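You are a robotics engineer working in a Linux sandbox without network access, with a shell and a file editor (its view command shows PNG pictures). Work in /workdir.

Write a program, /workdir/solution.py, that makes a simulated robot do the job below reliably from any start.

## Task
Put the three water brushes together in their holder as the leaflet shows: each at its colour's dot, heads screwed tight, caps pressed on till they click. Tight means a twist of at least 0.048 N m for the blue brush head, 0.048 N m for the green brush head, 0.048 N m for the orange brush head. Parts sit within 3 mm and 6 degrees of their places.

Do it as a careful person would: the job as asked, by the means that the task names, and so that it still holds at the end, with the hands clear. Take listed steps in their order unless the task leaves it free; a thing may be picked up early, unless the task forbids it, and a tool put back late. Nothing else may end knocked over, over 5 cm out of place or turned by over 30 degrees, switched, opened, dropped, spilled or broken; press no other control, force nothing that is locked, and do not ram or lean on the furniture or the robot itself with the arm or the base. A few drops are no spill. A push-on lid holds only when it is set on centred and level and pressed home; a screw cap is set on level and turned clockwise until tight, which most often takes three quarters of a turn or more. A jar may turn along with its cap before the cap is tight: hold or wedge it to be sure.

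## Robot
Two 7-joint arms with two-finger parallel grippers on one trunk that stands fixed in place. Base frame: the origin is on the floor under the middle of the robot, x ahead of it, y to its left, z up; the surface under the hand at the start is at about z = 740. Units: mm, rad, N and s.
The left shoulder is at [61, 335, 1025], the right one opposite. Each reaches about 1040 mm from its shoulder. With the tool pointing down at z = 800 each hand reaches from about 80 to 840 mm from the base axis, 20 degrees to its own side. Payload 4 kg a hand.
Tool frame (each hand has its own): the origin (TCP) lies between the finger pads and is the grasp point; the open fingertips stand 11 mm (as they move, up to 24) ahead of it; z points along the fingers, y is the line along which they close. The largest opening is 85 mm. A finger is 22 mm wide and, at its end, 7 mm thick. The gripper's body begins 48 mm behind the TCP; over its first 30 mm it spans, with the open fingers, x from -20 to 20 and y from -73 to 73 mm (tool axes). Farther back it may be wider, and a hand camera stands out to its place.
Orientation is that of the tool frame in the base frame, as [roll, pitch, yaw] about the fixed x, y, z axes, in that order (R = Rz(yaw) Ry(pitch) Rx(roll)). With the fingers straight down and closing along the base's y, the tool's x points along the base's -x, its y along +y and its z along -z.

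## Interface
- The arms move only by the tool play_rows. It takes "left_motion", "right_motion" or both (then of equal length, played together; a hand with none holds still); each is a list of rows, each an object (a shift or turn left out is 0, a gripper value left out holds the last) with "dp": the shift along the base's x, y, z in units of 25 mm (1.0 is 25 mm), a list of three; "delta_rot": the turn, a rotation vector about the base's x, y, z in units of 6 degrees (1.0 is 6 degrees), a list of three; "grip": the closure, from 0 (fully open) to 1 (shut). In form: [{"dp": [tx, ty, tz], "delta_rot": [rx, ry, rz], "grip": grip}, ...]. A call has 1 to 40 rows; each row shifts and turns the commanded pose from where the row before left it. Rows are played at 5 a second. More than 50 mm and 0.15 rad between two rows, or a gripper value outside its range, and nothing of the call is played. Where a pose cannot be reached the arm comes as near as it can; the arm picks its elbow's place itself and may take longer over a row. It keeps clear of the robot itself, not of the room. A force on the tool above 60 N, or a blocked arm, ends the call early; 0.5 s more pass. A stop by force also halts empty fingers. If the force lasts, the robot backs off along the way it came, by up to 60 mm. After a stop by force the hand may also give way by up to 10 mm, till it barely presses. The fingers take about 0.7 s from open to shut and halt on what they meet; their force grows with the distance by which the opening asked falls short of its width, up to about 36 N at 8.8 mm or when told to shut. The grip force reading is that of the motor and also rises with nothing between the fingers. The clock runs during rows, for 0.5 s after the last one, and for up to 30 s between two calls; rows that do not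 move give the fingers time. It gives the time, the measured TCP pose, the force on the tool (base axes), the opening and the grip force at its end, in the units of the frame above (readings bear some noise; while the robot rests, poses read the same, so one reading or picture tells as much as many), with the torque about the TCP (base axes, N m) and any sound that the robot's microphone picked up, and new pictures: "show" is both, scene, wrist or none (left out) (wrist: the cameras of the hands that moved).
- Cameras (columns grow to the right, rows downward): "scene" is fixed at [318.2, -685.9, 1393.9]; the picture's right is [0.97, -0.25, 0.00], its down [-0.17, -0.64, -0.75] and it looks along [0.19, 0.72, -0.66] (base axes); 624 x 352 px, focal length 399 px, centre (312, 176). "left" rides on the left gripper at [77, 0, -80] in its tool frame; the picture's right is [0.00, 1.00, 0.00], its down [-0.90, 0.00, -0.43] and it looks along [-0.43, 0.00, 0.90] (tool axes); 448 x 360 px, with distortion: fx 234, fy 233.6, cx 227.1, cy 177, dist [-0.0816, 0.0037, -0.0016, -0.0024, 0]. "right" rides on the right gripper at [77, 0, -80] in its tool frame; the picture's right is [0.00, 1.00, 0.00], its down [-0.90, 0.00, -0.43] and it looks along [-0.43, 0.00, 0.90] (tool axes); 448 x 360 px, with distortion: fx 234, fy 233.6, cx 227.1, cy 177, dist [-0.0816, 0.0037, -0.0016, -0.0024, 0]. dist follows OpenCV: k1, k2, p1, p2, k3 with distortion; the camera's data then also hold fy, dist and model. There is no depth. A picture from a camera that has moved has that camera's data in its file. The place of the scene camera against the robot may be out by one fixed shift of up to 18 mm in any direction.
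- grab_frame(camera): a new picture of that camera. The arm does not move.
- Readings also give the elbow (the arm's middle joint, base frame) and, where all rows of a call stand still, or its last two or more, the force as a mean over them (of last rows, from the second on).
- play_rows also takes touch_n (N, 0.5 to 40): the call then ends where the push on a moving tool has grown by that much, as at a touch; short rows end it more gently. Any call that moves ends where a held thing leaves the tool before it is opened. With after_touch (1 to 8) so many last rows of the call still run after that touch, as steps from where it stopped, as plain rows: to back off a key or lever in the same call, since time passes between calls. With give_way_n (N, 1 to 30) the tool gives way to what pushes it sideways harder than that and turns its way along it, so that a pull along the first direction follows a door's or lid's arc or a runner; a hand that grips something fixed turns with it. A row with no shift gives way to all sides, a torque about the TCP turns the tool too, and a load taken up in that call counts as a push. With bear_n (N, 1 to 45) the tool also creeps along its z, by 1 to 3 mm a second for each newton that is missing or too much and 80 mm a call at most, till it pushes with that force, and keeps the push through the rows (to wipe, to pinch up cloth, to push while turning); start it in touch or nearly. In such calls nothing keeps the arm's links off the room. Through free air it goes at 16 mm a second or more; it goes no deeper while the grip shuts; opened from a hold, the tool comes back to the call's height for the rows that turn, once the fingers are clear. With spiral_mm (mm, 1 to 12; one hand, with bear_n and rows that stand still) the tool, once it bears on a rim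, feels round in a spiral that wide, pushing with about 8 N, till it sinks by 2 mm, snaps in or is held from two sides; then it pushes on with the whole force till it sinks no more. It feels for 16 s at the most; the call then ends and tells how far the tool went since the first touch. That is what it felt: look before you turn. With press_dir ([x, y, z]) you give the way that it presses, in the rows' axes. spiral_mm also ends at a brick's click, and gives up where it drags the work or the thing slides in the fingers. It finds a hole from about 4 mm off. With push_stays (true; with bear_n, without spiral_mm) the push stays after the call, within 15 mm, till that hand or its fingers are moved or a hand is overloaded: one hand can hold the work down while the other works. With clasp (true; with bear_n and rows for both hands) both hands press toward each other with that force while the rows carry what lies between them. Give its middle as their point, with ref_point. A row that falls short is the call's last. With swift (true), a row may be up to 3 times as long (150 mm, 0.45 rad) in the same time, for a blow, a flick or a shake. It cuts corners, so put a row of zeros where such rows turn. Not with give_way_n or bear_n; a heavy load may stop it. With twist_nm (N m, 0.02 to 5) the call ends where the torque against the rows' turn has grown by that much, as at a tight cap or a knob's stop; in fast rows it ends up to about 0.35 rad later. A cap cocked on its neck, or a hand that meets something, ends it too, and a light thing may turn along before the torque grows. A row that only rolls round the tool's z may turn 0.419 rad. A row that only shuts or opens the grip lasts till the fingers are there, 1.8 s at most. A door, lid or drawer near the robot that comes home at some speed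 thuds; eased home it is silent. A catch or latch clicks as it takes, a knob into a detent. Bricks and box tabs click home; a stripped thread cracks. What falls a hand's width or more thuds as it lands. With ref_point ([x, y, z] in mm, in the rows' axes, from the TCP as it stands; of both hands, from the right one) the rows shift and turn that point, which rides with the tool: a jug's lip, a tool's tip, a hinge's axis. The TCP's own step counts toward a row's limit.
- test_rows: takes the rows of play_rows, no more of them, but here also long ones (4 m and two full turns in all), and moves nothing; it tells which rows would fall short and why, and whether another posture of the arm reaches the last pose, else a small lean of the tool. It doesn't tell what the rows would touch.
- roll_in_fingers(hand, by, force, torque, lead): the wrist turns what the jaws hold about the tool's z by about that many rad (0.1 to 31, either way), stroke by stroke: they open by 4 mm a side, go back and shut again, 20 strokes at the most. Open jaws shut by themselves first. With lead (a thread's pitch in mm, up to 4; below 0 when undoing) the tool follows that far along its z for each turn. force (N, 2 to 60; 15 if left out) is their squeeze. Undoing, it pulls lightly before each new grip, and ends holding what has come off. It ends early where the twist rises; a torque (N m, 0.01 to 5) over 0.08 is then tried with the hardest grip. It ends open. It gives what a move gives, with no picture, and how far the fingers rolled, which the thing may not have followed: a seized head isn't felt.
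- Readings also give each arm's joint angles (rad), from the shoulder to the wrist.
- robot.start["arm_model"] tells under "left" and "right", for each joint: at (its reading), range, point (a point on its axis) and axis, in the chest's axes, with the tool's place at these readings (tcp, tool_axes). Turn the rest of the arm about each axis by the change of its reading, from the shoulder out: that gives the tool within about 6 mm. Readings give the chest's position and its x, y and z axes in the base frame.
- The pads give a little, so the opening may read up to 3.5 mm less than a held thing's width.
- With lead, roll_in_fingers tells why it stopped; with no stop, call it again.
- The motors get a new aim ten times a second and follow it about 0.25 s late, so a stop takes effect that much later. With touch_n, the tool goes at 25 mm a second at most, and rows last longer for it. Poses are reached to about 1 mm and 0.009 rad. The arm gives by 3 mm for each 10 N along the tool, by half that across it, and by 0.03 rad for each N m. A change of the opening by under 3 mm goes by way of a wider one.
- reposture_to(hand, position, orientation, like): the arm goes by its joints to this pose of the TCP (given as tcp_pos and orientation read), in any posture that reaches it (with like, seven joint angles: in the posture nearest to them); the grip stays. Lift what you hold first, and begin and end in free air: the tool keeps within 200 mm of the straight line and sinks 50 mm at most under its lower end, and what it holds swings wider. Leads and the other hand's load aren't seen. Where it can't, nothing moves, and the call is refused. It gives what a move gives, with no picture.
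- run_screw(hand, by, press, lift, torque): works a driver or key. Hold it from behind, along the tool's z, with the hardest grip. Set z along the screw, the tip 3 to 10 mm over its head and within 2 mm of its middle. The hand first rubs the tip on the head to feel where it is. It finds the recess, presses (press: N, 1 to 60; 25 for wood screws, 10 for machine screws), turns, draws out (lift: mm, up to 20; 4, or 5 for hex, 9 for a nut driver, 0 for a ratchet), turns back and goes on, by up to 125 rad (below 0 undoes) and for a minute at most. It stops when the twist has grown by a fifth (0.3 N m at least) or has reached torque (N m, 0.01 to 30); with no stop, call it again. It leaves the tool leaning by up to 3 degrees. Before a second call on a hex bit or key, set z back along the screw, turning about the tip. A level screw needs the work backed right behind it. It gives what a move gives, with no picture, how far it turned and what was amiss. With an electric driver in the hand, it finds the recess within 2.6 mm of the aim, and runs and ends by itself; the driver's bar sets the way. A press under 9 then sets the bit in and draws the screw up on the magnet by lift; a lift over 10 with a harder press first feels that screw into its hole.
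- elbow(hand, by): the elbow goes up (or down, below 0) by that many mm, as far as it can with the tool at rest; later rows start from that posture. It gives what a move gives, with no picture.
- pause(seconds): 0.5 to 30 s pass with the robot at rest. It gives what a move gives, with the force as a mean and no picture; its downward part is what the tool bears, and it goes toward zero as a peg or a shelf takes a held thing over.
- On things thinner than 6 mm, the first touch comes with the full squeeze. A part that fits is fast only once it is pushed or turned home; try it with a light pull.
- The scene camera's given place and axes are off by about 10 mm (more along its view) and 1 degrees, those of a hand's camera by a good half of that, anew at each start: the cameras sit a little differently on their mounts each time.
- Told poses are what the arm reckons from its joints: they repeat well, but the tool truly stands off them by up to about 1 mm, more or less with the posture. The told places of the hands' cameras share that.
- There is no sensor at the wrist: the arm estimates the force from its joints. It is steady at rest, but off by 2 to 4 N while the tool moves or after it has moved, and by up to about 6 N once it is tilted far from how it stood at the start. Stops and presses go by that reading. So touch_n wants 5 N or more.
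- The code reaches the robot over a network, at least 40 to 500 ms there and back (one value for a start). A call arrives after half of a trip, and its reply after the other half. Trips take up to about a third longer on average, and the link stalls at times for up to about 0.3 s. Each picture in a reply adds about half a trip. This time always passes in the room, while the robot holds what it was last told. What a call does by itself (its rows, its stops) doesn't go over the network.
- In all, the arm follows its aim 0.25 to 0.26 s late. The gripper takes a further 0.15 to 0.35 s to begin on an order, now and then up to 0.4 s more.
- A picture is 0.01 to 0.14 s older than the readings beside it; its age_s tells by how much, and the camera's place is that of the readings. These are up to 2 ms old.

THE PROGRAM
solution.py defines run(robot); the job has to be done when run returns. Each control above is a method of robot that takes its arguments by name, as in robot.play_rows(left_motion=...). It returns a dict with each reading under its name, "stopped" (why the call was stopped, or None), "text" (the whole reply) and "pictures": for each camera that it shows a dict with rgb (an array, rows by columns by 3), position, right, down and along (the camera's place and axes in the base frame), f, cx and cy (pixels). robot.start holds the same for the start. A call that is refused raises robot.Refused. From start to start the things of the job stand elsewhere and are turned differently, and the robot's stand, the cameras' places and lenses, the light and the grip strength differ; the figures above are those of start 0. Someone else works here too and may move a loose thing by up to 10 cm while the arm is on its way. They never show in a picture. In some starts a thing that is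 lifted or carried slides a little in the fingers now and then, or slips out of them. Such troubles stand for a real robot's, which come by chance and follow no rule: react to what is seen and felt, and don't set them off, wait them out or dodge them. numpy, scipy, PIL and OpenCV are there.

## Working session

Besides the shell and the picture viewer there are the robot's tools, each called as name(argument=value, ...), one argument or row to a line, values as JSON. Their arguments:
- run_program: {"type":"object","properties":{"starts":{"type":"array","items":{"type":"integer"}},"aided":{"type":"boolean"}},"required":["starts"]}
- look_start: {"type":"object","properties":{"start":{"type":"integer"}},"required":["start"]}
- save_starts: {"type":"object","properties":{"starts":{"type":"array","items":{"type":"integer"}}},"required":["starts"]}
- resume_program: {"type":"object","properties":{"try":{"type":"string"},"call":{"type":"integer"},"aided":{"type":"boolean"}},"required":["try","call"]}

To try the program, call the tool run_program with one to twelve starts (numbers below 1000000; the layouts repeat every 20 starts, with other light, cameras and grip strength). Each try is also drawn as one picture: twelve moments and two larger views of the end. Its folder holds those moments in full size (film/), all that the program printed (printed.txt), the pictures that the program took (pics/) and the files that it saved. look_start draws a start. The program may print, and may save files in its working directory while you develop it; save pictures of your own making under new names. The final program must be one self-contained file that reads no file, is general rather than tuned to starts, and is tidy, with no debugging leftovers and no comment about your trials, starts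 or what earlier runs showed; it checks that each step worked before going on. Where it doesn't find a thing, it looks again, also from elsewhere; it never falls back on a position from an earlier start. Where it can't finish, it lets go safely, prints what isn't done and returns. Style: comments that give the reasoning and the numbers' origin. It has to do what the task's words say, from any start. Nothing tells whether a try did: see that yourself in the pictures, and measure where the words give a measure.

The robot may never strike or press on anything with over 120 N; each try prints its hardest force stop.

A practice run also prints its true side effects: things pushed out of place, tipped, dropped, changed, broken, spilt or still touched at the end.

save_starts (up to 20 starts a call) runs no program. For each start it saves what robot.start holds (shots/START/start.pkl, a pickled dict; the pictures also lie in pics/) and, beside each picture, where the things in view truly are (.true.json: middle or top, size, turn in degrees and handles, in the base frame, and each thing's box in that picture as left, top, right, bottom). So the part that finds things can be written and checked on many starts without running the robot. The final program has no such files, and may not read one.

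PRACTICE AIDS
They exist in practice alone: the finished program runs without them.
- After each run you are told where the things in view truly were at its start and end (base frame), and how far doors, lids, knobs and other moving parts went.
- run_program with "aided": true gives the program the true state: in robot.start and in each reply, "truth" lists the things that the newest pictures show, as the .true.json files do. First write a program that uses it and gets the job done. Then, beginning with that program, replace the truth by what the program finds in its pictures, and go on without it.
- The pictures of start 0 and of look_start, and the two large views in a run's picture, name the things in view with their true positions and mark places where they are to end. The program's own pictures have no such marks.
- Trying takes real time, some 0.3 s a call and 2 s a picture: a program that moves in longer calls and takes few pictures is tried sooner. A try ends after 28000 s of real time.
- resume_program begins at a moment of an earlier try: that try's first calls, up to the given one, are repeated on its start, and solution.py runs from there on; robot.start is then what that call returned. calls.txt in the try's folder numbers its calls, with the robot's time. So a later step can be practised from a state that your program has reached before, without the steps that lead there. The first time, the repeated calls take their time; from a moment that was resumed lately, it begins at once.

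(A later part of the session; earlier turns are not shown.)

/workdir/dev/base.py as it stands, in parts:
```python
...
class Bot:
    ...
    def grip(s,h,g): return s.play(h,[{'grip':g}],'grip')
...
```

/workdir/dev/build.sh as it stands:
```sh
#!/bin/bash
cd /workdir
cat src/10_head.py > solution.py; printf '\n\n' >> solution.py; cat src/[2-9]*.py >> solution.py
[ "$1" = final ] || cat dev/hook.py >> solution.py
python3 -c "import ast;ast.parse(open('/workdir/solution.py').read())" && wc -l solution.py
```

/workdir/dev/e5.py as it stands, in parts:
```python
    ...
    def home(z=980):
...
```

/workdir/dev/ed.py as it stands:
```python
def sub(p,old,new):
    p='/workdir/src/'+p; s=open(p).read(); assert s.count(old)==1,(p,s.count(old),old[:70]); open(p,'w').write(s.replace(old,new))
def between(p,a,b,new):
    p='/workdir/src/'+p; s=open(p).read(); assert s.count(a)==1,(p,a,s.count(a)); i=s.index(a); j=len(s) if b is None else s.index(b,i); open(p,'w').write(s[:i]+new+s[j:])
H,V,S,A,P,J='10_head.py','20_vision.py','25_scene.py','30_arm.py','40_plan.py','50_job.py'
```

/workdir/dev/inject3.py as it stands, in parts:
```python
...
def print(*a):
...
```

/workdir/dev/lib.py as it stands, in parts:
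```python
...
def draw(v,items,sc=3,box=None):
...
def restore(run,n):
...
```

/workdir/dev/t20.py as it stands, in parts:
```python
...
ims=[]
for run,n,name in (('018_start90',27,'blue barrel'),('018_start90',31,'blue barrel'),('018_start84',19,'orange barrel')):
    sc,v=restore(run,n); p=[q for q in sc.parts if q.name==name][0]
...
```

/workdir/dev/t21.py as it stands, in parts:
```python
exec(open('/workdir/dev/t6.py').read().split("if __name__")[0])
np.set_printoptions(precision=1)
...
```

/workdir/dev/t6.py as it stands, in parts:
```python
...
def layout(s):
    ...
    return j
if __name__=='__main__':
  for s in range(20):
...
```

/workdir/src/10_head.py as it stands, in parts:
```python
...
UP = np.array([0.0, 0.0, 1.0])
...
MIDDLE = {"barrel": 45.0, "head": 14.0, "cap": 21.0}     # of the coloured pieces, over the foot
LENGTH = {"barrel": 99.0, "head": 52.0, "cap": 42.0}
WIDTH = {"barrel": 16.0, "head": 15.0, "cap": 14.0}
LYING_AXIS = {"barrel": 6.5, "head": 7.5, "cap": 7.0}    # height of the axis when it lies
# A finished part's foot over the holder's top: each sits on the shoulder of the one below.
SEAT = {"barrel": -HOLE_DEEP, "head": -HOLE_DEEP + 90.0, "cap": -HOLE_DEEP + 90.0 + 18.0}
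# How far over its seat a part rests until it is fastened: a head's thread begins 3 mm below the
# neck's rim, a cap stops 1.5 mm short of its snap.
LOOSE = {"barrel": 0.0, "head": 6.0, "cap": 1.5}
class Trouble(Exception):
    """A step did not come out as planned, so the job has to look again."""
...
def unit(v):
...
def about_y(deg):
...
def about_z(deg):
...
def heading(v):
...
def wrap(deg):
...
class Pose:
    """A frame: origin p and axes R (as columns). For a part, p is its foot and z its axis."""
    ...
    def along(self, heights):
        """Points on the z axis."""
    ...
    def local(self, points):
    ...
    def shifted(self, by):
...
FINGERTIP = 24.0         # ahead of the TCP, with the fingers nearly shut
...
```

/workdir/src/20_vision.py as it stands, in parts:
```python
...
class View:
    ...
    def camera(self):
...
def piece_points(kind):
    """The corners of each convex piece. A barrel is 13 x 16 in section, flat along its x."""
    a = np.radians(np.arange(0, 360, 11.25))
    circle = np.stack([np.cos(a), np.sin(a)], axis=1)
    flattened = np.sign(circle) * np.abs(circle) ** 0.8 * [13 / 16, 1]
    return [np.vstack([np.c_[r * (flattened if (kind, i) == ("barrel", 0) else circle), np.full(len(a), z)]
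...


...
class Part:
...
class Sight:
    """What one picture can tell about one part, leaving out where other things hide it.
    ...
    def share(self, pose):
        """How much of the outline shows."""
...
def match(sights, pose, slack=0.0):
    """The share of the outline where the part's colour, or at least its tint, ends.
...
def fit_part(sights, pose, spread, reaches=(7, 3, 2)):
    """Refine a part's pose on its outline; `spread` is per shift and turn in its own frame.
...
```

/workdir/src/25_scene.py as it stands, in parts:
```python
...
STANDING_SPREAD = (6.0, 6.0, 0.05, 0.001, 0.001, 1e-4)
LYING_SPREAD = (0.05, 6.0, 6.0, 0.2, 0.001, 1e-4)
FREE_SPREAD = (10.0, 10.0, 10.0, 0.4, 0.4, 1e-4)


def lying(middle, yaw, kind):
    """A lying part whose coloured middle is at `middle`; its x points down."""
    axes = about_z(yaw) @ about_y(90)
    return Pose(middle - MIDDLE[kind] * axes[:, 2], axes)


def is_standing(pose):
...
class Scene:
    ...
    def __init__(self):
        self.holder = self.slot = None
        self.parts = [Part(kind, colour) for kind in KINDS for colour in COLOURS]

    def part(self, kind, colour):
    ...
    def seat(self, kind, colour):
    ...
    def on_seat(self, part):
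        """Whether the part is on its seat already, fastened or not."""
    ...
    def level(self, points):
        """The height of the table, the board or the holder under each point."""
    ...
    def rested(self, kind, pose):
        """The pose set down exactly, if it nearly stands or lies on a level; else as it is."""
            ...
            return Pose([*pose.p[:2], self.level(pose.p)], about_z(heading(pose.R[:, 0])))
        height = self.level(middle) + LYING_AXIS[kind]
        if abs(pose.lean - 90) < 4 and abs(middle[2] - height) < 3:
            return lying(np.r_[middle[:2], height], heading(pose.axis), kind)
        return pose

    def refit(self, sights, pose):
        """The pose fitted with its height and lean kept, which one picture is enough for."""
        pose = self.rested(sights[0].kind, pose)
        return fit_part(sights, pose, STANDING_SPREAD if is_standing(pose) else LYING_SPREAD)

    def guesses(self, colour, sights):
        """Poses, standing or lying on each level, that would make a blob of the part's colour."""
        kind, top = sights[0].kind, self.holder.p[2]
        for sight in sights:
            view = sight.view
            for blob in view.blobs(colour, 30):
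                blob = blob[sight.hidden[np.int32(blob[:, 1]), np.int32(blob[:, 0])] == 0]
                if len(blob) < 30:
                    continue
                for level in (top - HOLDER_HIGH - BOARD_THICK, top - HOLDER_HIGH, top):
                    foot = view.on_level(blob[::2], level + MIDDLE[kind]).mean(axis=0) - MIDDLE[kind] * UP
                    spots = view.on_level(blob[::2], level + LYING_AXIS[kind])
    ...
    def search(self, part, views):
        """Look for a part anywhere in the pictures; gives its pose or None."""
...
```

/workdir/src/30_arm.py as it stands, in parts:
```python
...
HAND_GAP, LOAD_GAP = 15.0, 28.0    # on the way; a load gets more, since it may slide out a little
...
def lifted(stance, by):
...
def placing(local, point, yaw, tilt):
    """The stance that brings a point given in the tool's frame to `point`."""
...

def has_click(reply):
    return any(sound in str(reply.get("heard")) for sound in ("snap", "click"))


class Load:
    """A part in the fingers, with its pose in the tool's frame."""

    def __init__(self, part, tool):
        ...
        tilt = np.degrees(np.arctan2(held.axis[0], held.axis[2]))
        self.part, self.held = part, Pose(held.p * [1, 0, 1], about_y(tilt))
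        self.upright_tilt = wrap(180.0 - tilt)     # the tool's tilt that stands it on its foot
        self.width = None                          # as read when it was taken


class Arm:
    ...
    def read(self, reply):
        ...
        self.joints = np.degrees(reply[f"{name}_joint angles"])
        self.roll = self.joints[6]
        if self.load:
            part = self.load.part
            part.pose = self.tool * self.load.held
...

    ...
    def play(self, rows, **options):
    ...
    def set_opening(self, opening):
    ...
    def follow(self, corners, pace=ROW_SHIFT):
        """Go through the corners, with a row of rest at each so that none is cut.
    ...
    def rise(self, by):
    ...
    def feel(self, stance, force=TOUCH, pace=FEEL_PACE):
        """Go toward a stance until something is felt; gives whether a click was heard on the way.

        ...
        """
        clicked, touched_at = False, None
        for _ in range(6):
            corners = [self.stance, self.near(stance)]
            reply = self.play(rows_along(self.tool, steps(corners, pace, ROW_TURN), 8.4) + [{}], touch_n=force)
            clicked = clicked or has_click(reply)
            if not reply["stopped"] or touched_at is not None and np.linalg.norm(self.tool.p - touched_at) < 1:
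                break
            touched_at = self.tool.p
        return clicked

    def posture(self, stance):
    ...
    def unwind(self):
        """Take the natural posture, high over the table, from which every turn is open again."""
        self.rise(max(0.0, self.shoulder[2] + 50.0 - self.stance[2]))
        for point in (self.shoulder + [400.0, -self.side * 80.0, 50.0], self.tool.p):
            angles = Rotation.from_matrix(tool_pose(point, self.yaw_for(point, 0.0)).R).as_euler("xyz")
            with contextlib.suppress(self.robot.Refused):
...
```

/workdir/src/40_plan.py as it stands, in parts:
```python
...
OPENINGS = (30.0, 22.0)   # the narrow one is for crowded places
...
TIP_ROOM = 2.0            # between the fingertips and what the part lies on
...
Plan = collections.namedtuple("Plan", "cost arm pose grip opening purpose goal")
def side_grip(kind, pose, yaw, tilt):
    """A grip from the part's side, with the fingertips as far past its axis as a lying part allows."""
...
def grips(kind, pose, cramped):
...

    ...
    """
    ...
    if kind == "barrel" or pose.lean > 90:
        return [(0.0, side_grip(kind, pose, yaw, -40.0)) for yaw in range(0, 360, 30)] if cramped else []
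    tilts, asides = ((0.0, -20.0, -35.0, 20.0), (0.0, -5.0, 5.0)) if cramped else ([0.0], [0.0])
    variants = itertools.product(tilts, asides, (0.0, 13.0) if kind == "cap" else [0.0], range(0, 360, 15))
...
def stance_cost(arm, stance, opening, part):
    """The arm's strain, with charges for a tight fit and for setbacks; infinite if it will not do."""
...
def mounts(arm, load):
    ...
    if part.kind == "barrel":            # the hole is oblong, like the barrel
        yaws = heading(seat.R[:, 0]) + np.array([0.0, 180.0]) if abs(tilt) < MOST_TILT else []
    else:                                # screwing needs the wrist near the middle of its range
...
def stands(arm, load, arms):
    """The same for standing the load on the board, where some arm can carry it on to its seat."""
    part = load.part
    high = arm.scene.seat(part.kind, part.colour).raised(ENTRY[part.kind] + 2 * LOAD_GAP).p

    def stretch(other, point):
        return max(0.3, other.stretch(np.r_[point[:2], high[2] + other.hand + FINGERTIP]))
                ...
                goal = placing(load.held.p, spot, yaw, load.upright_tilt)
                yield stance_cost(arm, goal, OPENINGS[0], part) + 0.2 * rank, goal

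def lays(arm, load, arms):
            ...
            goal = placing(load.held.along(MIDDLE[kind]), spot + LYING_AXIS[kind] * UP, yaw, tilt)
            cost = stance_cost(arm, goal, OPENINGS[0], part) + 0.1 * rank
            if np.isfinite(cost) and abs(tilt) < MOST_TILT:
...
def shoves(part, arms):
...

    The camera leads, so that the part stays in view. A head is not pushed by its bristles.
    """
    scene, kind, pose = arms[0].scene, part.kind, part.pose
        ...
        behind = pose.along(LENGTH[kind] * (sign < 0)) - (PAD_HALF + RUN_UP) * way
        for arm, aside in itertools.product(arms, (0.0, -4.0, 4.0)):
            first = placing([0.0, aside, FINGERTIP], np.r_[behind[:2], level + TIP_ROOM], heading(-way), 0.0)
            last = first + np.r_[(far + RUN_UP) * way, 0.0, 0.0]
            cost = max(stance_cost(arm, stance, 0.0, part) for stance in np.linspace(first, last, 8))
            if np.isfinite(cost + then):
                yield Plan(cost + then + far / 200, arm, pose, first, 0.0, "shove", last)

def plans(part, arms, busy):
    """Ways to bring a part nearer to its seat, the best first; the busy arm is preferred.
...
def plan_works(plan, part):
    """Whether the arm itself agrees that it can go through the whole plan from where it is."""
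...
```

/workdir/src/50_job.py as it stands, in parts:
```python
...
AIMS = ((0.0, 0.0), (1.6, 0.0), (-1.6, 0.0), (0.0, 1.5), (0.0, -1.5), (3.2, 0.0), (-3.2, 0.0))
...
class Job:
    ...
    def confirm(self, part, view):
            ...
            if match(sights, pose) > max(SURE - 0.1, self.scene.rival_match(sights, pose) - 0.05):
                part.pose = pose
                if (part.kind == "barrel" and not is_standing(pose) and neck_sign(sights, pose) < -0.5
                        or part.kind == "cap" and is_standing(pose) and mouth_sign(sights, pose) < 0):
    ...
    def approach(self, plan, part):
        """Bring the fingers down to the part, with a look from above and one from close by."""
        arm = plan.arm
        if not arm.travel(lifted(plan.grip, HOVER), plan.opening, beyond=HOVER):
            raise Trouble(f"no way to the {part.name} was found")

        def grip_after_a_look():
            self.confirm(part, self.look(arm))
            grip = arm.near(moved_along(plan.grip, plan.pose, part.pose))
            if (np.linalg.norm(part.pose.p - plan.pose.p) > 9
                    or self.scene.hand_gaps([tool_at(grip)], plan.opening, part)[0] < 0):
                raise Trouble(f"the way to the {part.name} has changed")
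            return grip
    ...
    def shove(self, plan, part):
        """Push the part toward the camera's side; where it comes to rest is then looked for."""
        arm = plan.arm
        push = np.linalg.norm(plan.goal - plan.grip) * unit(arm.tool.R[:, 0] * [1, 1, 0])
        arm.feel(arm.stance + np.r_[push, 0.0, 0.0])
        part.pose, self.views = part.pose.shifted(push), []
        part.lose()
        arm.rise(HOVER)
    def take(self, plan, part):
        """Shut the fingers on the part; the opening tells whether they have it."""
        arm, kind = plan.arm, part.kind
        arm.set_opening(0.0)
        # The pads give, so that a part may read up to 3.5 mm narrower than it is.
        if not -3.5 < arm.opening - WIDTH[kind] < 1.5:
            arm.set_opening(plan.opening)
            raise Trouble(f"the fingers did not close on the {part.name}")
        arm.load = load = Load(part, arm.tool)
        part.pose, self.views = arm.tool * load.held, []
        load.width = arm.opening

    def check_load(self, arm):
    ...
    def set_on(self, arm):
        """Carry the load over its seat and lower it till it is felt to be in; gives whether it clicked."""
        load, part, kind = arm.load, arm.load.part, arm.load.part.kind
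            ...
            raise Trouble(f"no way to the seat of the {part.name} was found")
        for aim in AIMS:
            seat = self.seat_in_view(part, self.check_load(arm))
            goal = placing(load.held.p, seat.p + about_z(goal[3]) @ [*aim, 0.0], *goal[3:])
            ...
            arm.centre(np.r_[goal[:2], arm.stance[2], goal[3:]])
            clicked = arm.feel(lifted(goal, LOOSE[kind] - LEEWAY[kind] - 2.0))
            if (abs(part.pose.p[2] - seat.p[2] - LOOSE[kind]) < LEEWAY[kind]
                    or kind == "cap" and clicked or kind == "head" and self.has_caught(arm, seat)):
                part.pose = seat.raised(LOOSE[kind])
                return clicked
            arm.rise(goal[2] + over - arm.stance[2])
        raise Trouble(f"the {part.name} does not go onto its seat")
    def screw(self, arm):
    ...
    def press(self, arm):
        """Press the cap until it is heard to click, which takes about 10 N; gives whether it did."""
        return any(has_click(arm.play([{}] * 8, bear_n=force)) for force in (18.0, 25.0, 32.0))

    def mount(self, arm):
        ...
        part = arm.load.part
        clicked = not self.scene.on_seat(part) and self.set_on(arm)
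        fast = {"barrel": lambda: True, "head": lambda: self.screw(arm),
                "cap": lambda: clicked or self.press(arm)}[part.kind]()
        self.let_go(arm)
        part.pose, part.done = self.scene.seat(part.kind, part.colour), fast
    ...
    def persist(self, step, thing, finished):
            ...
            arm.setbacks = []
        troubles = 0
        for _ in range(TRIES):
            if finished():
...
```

```bash
cd /workdir; rm -rf /tmp/src_018; cp -r src /tmp/src_018; cat > /tmp/e.py <<'E'
exec(open('/workdir/dev/ed.py').read())
sub(H,'''LYING_AXIS = {"barrel": 6.5''','''FLAT_WIDTH = 13.0                                        # a barrel is flattened along its x
LYING_AXIS = {"barrel": 6.5''')
sub(V,'''"""The corners of each convex piece. A barrel is 13 x 16 in section, flat along its x."""''','''"""The corners of each convex piece; a barrel's section is between an oval and a box."""''')
sub(V,'''** 0.8 * [13 / 16, 1]''','''** 0.8 * [FLAT_WIDTH / WIDTH["barrel"], 1]''')
sub(S,'''FREE_SPREAD = (10''','''EDGE_SPREAD = (6.0, 0.05, 6.0, 0.001, 0.2, 1e-4)
FREE_SPREAD = (10''')
sub(S,'''def lying(middle, yaw, kind):
    """A lying part whose coloured middle is at `middle`; its x points down."""
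    axes = about_z(yaw) @ about_y(90)
    return Pose(middle - MIDDLE[kind] * axes[:, 2], axes)

''','''def lying(middle, yaw, kind, edge=False):
    """A lying part whose coloured middle is at `middle`; its x points down, or its y if on edge."""
    axes = about_z(yaw) @ about_y(90) @ about_z(90 * edge)
    return Pose(middle - MIDDLE[kind] * axes[:, 2], axes)


def on_edge(pose):
    """Whether a lying barrel rests on its narrow side, as it may after a fall."""
    return abs(pose.R[2, 1]) > 0.7

''')
sub(S,'''        height = self.level(middle) + LYING_AXIS[kind]
        if abs(pose.lean - 90) < 4 and abs(middle[2] - height) < 3:
            return lying(np.r_[middle[:2], height], heading(pose.axis), kind)
''','''        height = self.level(middle) + (WIDTH[kind] / 2 if on_edge(pose) else LYING_AXIS[kind])
        if abs(pose.lean - 90) < 4 and abs(middle[2] - height) < 3:
            return lying(np.r_[middle[:2], height], heading(pose.axis), kind, on_edge(pose))
''')
sub(S,'''        """The pose fitted with its height and lean kept, which one picture is enough for."""
        pose = self.rested(sights[0].kind, pose)
        return fit_part(sights, pose, STANDING_SPREAD if is_standing(pose) else LYING_SPREAD)
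''','''        """The pose fitted with its height and lean kept, which one picture is enough for.

        A lying barrel is given a quarter turn about its axis if it matches clearly better so.
        """
        def fitted(start):
            spread = STANDING_SPREAD if is_standing(start) else EDGE_SPREAD if on_edge(start) else LYING_SPREAD
            return fit_part(sights, self.rested(sights[0].kind, start), spread)

        fit = fitted(pose)
        if sights[0].kind == "barrel" and not is_standing(pose) and 0.3 < match(sights, fit) < 0.8:
            other = fitted(pose * Pose(np.zeros(3), about_z(90)))
            if match(sights, other) > match(sights, fit) + 0.15:
                return other
        return fit
''')
sub(S,'''        self.parts = [Part(kind''','''        self.clicked = False     # whether the cap at hand was heard to click
        self.parts = [Part(kind''')
# arm
between(A,'def has_click(reply):','class Load:','')
sub(A,'''        self.part, self.held = part, Pose(held.p * [1, 0, 1], about_y(tilt))
        self.upright_tilt = wrap(180.0 - tilt)     # the tool's tilt that stands it on its foot
        self.width = None                          # as read when it was taken
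''','''        self.by_flats = part.kind == "barrel" and abs(held.R[1, 0]) > 0.7
        self.part, self.held = part, Pose(held.p * [1, 0, 1], about_y(tilt) @ about_z(90 * self.by_flats))
        self.upright_tilt = wrap(180.0 - tilt)     # the tool's tilt that stands it on its foot
        self.width = FLAT_WIDTH if self.by_flats else WIDTH[part.kind]
''')
sub(A,'''        self.roll = self.joints[6]
''','''        self.roll = self.joints[6]
        self.scene.clicked |= any(sound in str(reply.get("heard")) for sound in ("snap", "click"))
''')
sub(A,'''"""Go toward a stance until something is felt; gives whether a click was heard on the way.''','''"""Go toward a stance until something is felt.''')
sub(A,'''        clicked, touched_at = False, None
''','''        touched_at = None
''')
sub(A,'''            clicked = clicked or has_click(reply)
''','')
sub(A,'''            touched_at = self.tool.p
        return clicked
''','''            touched_at = self.tool.p
''')
sub(A,'''        self.rise(max(0.0, self.shoulder[2] + 50.0 - self.stance[2]))
        for point in (self.shoulder + [400.0, -self.side * 80.0, 50.0], self.tool.p):
''','''        home = self.shoulder + [400.0, -self.side * 80.0, 50.0]
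        try:
            self.rise(max(0.0, home[2] - self.stance[2]))
        except Trouble:
            if self.stance[2] < self.scene.holder.p[2] + BRUSH_HIGH + FINGERTIP + HAND_GAP:
                raise
            # Stretched out, the arm gets no higher until it is drawn in.
            self.follow([np.r_[(self.stance[:2] + home[:2]) / 2, home[2], self.stance[3:]]])
        for point in (home, self.tool.p):
''')
sub(H,'''# How far over its seat a part rests''','''BRUSH_HIGH = SEAT["cap"] + LENGTH["cap"]
# How far over its seat a part rests''')
# plans
sub(P,'''        return [(0.0, side_grip(kind, pose, yaw, -40.0)) for yaw in range(0, 360, 30)] if cramped else []
''','''        yaws = heading(pose.R[:, 0]) + np.arange(0, 360, 90 if kind == "barrel" else 30)
        return [(0.0, side_grip(kind, pose, yaw, -40.0)) for yaw in yaws] if cramped else []
''')
sub(P,'''heading(seat.R[:, 0]) + np.array([0.0, 180.0]) if abs''','''heading(seat.R[:, 0]) + 90 * load.by_flats + np.array([0.0, 180.0]) if abs''')
sub(P,'''    """The same for standing the load on the board, where some arm can carry it on to its seat."""
''','''    """The same for standing the load on the board, where some arm can carry it on to its seat.

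    It is set down by touch, so the fingertips may come right down to the board.
    """
''')
sub(P,'''yield stance_cost(arm, goal, OPENINGS[0], part) + 0.2 * rank, goal''','''yield stance_cost(arm, lifted(goal, TIP_ROOM), OPENINGS[0], part) + 0.2 * rank, goal''')
sub(P,'''cost = stance_cost(arm, goal, OPENINGS[0], part) + 0.1 * rank''','''cost = stance_cost(arm, lifted(goal, TIP_ROOM), OPENINGS[0], part) + 0.1 * rank''')
sub(P,'''    The camera leads, so that the part stays in view. A head is not pushed by its bristles.
''','''    The camera leads, or looks on from the side where the hand has no room for that. A head is
    not pushed by its bristles.
''')
sub(P,'''        for arm, aside in itertools.product(arms, (0.0, -4.0, 4.0)):
            first = placing([0.0, aside, FINGERTIP], np.r_[behind[:2], level + TIP_ROOM], heading(-way), 0.0)
''','''        for arm, turned, aside in itertools.product(arms, (0.0, 90.0, -90.0), (0.0, -4.0, 4.0)):
            tips = np.r_[behind[:2], level + TIP_ROOM] + aside * np.cross(UP, way)
            first = placing([0.0, 0.0, FINGERTIP], tips, heading(-way) + turned, 0.0)
''')
sub(P,'''yield Plan(cost + then + far / 200, arm''','''yield Plan(cost + then + far / 200 + abs(turned) / 300, arm''')
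# job
sub(J,'''        """Push the part toward the camera's side; where it comes to rest is then looked for."""
        arm = plan.arm
        push = np.linalg.norm(plan.goal - plan.grip) * unit(arm.tool.R[:, 0] * [1, 1, 0])
        arm.feel(arm.stance + np.r_[push, 0.0, 0.0])
        part.pose, self.views = part.pose.shifted(push), []
''','''        """Push the part along; where it comes to rest is then looked for."""
        arm, push = plan.arm, plan.goal - plan.grip
        arm.feel(arm.stance + push)
        part.pose, self.views = part.pose.shifted(push[:3]), []
''')
sub(J,'''        arm, kind = plan.arm, part.kind
        arm.set_opening(0.0)
        # The pads give, so that a part may read up to 3.5 mm narrower than it is.
        if not -3.5 < arm.opening - WIDTH[kind] < 1.5:
            arm.set_opening(plan.opening)
            raise Trouble(f"the fingers did not close on the {part.name}")
        arm.load = load = Load(part, arm.tool)
        part.pose, self.views = arm.tool * load.held, []
        load.width = arm.opening
''','''        arm = plan.arm
        arm.set_opening(0.0)
        load = Load(part, arm.tool)
        # The pads give, so that a part may read up to 3.5 mm narrower than it is.
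        if not -3.5 < arm.opening - load.width < 1.5:
            arm.set_opening(plan.opening)
            raise Trouble(f"the fingers did not close on the {part.name}")
        arm.load, load.width = load, arm.opening
        part.pose, self.views = arm.tool * load.held, []
''')
sub(J,'''lower it till it is felt to be in; gives whether it clicked."""''','''lower it till it is felt to be in."""''')
sub(J,'''        for aim in AIMS:
''','''        self.scene.clicked = False
        for aim in AIMS:
''')
sub(J,'''            clicked = arm.feel(lifted(goal, LOOSE''','''            arm.feel(lifted(goal, LOOSE''')
sub(J,'''kind == "cap" and clicked or''','''kind == "cap" and self.scene.clicked or''')
sub(J,'''                return clicked
''','''                return
''')
sub(J,'''        return any(has_click(arm.play([{}] * 8, bear_n=force)) for force in (18.0, 25.0, 32.0))
''','''        for force in (18.0, 25.0, 32.0):
            if not self.scene.clicked:
                arm.play([{}] * 8, bear_n=force)
        return self.scene.clicked
''')
sub(J,'''        clicked = not self.scene.on_seat(part) and self.set_on(arm)
        fast = {"barrel": lambda: True, "head": lambda: self.screw(arm),
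                "cap": lambda: clicked or self.press(arm)}[part.kind]()
''','''        if not self.scene.on_seat(part):
            self.set_on(arm)
        fast = part.kind == "barrel" or (self.screw(arm) if part.kind == "head" else self.press(arm))
''')
sub(J,'''        troubles = 0
''','''        troubles, self.scene.clicked = 0, False
''')
sub(J,'''                part.pose = pose
                if (part.kind == "barrel" and not''','''                rolled, part.pose = on_edge(pose) != on_edge(part.pose), pose
                if rolled:
                    raise Trouble(f"the {part.name} lies on another side than it seemed to")
                if (part.kind == "barrel" and not''')
E
python3 /tmp/e.py && dev/build.sh && cat > dev/t22.py <<'E'
exec(open('/workdir/dev/t6.py').read().split("if __name__")[0])
np.set_printoptions(precision=1)
for run,n,name,s in (('018_start90',27,'blue barrel',10),('018_start90',31,'blue barrel',10),('018_start84',19,'orange barrel',4)):
    sc,v=restore(run,n); j=layout(s); j.scene=sc
    for a in j.arms: a.scene=sc
    p=[q for q in sc.parts if q.name==name][0]
    sg=[Sight(sc,v,p)]; p.pose=sc.refit(sg,p.pose); print(on_edge(p.pose),match(sg,p.pose),p.pose.along(49.5),v.p['T'][name.replace(' ',' brush ')]['centre'])
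    for pl in itertools.islice(plans(p,j.arms,j.arms[0]),2): print(' ',round(pl.cost,2),pl.arm.name,pl.purpose,pl.grip,pl.goal,plan_works(pl,p))
for s in range(20):
    j=layout(s); sc=j.scene; o=[]
    for p in sc.parts[:3]:
        if p.pose is None: continue
        p.pose=sc.rested('barrel',p.pose*Pose([0,0,0],about_z(90)))
        pl=next(plans(p,j.arms,j.arms[0]),None)
        o.append('NONE' if pl is None else f"{pl.arm.name[0]}{pl.purpose[0]}{pl.cost:.1f}/{pl.grip[4]:.0f}/{pl.goal[3]:.0f}")
        p.pose=sc.seat(p.kind,p.colour); p.done=True
    print(s,*o,end=' | ')
E
python3 dev/t22.py; grep -n "SEARCH green head" runs/018_start88/log.txt | tail -3 | sed 's/  */ /g'
```

```text
1955 solution.py
True 0.9643241 [349.9 170.3 765.4] [350.0, 171.0, 766.0]
  1.28 left mount [ 340.2  163.3  787.2 -143.9   30. ] [435.6 201.9 826.9 269.8 -60. ] True
  1.38 left mount [ 336.5  160.6  786.3 -143.9   40. ] [435.6 201.1 831.4 269.8 -50. ] True
True 0.96638036 [349.7 170.3 765.4] [350.0, 171.0, 766.0]
  1.28 left mount [ 340.1  163.2  787.2 -143.8   30. ] [435.6 201.9 826.9 269.8 -60. ] True
  1.38 left mount [ 336.4  160.6  786.3 -143.8   40. ] [435.6 201.1 831.4 269.8 -50. ] True
True 0.9449915141372931 [427.7 -73.6 765.8] [428.0, -72.0, 766.0]
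  2.42 left lay [425.9 -85.5 787.6 -98.8  30. ] [316.8 -44.9 786.1 240.   30. ] True
  2.45 left lay [425.9 -85.5 787.6 -98.8  30. ] [310.8 -38.9 786.1 210.   30. ] True
0 lm1.2/40/270 lm1.2/40/270 lm1.2/30/270 | 1 lm1.0/40/270 lm1.2/40/270 lm1.0/40/270 | 2 lm1.2/40/270 lm1.2/40/270 lm1.2/30/270 | 3 lm1.0/40/270 lm1.1/40/270 lm1.1/40/270 | 4 lm1.0/40/270 lm1.2/40/270 lm1.1/40/270 | 5 lm0.9/40/270 lm1.2/40/270 lm1.1/40/270 | 6 lm1.0/40/270 lm1.2/40/270 lm1.0/40/270 | 7 lm1.2/40/270 lm1.2/40/270 lm1.2/30/270 | 8 lm1.0/40/270 lm1.2/40/270 lm1.0/40/270 | 9 lm1.1/40/270 lm1.2/40/270 lm1.1/40/270 | 10 lm1.0/40/270 lm1.2/40/270 lm1.1/40/270 | 11 lm1.0/40/270 lm1.2/40/270 lm1.1/40/270 | 12 lm1.2/40/270 lm1.3/40/270 lm1.2/40/270 | 13 lm1.0/40/270 lm1.2/40/270 lm1.0/40/270 | 14 lm1.3/40/270 lm1.2/40/270 lm1.2/40/270 | 15 ll1.9/30/150 lm1.3/30/270 lm1.4/30/270 | 16 lm1.2/40/270 lm1.3/40/270 lm1.2/40/270 | 17 lm1.2/40/270 lm1.3/40/270 lm1.3/30/270 | 18 lm0.9/40/270 lm1.2/40/270 lm1.1/40/270 | 19 lm1.4/40/270 lm1.2/40/270 lm1.2/30/270 | 864:1042.3 SEARCH green head [v102,v103] (array([444.3, -92.2, 765. ]), 90, '0.91') ([445.0, -94.0, 764.0], 167.0, 101, 748.0)
876:1057.5 SEARCH green head [v104,v105] (array([444.4, -91.8, 765. ]), 90, '0.92') ([445.0, -94.0, 764.0], 167.0, 101, 748.0)
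888:1072.9 SEARCH green head [v106,v107] (array([444.6, -91.9, 765. ]), 90, '0.92') ([445.0, -94.0, 764.0], 167.0, 101, 748.0)
```

```bash
cd /workdir; cat > dev/t23.py <<'E'
exec(open('/workdir/dev/t6.py').read().split("if __name__")[0])
np.set_printoptions(precision=1)
sc,v=restore('018_start88',107); j=layout(8); j.scene=sc
for a in j.arms: a.scene=sc
p=[q for q in sc.parts if q.name=='green head'][0]
p.pose=sc.search(p,[restore('018_start88',106)[1],v]); print(sc.holder.local(p.pose.along([0,52])))
t0=time.time()
for pl in itertools.islice(plans(p,j.arms,j.arms[1]),4): print(' ',round(pl.cost,2),pl.arm.name,pl.purpose,pl.grip,pl.goal,plan_works(pl,p))
print(time.time()-t0)
cv2.imwrite('pics/a.png',draw(v,[],2))
n=e=0; lows=[]
for run in sorted(glob.glob('runs/01[56]_*')):
    run=run[5:]
    for k in range(1,30):
        try: sc,v=restore(run,k)
        except Exception: break
        for p in sc.parts[:3]:
            if p.pose is not None and not p.done and abs(p.pose.lean-90)<1 and v.opening>20:
                sg=[Sight(sc,v,p)]
                if sg[0].share(p.pose)>0.6 and np.linalg.norm(p.pose.p-v.camera.p)<420:
                    f=sc.refit(sg,p.pose); n+=1
                    if on_edge(f): e+=1; print(run,k,p.name,round(match(sg,f),2),round(np.linalg.norm(p.pose.p-v.camera.p)))
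print(n,e)
E
python3 dev/t23.py
```

```text
[[-48.3 -37.5 -26.5]
 [-34.   12.5 -26.5]]
0.04405927658081055
015_start45 8 orange barrel 0.92 254
415 1
```

View /workdir/pics/a.png

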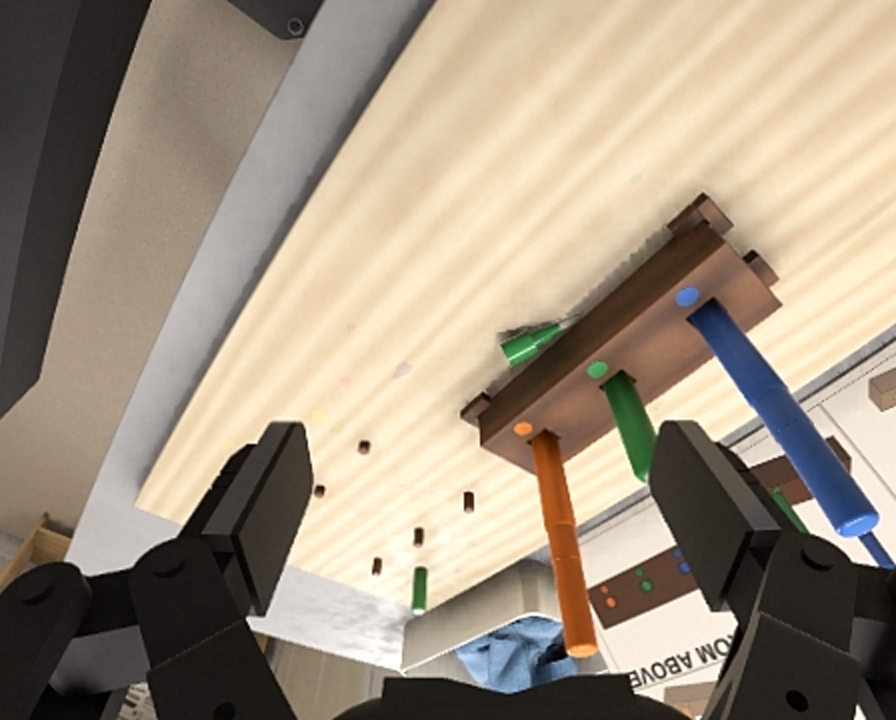

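```bash
cd /workdir; dev/build.sh && cat dev/inject2.py >> solution.py && python3 dev/t6.py | awk '{print $0}' | grep -cE "NONE|!"
```

```text
1955 solution.py
0
```

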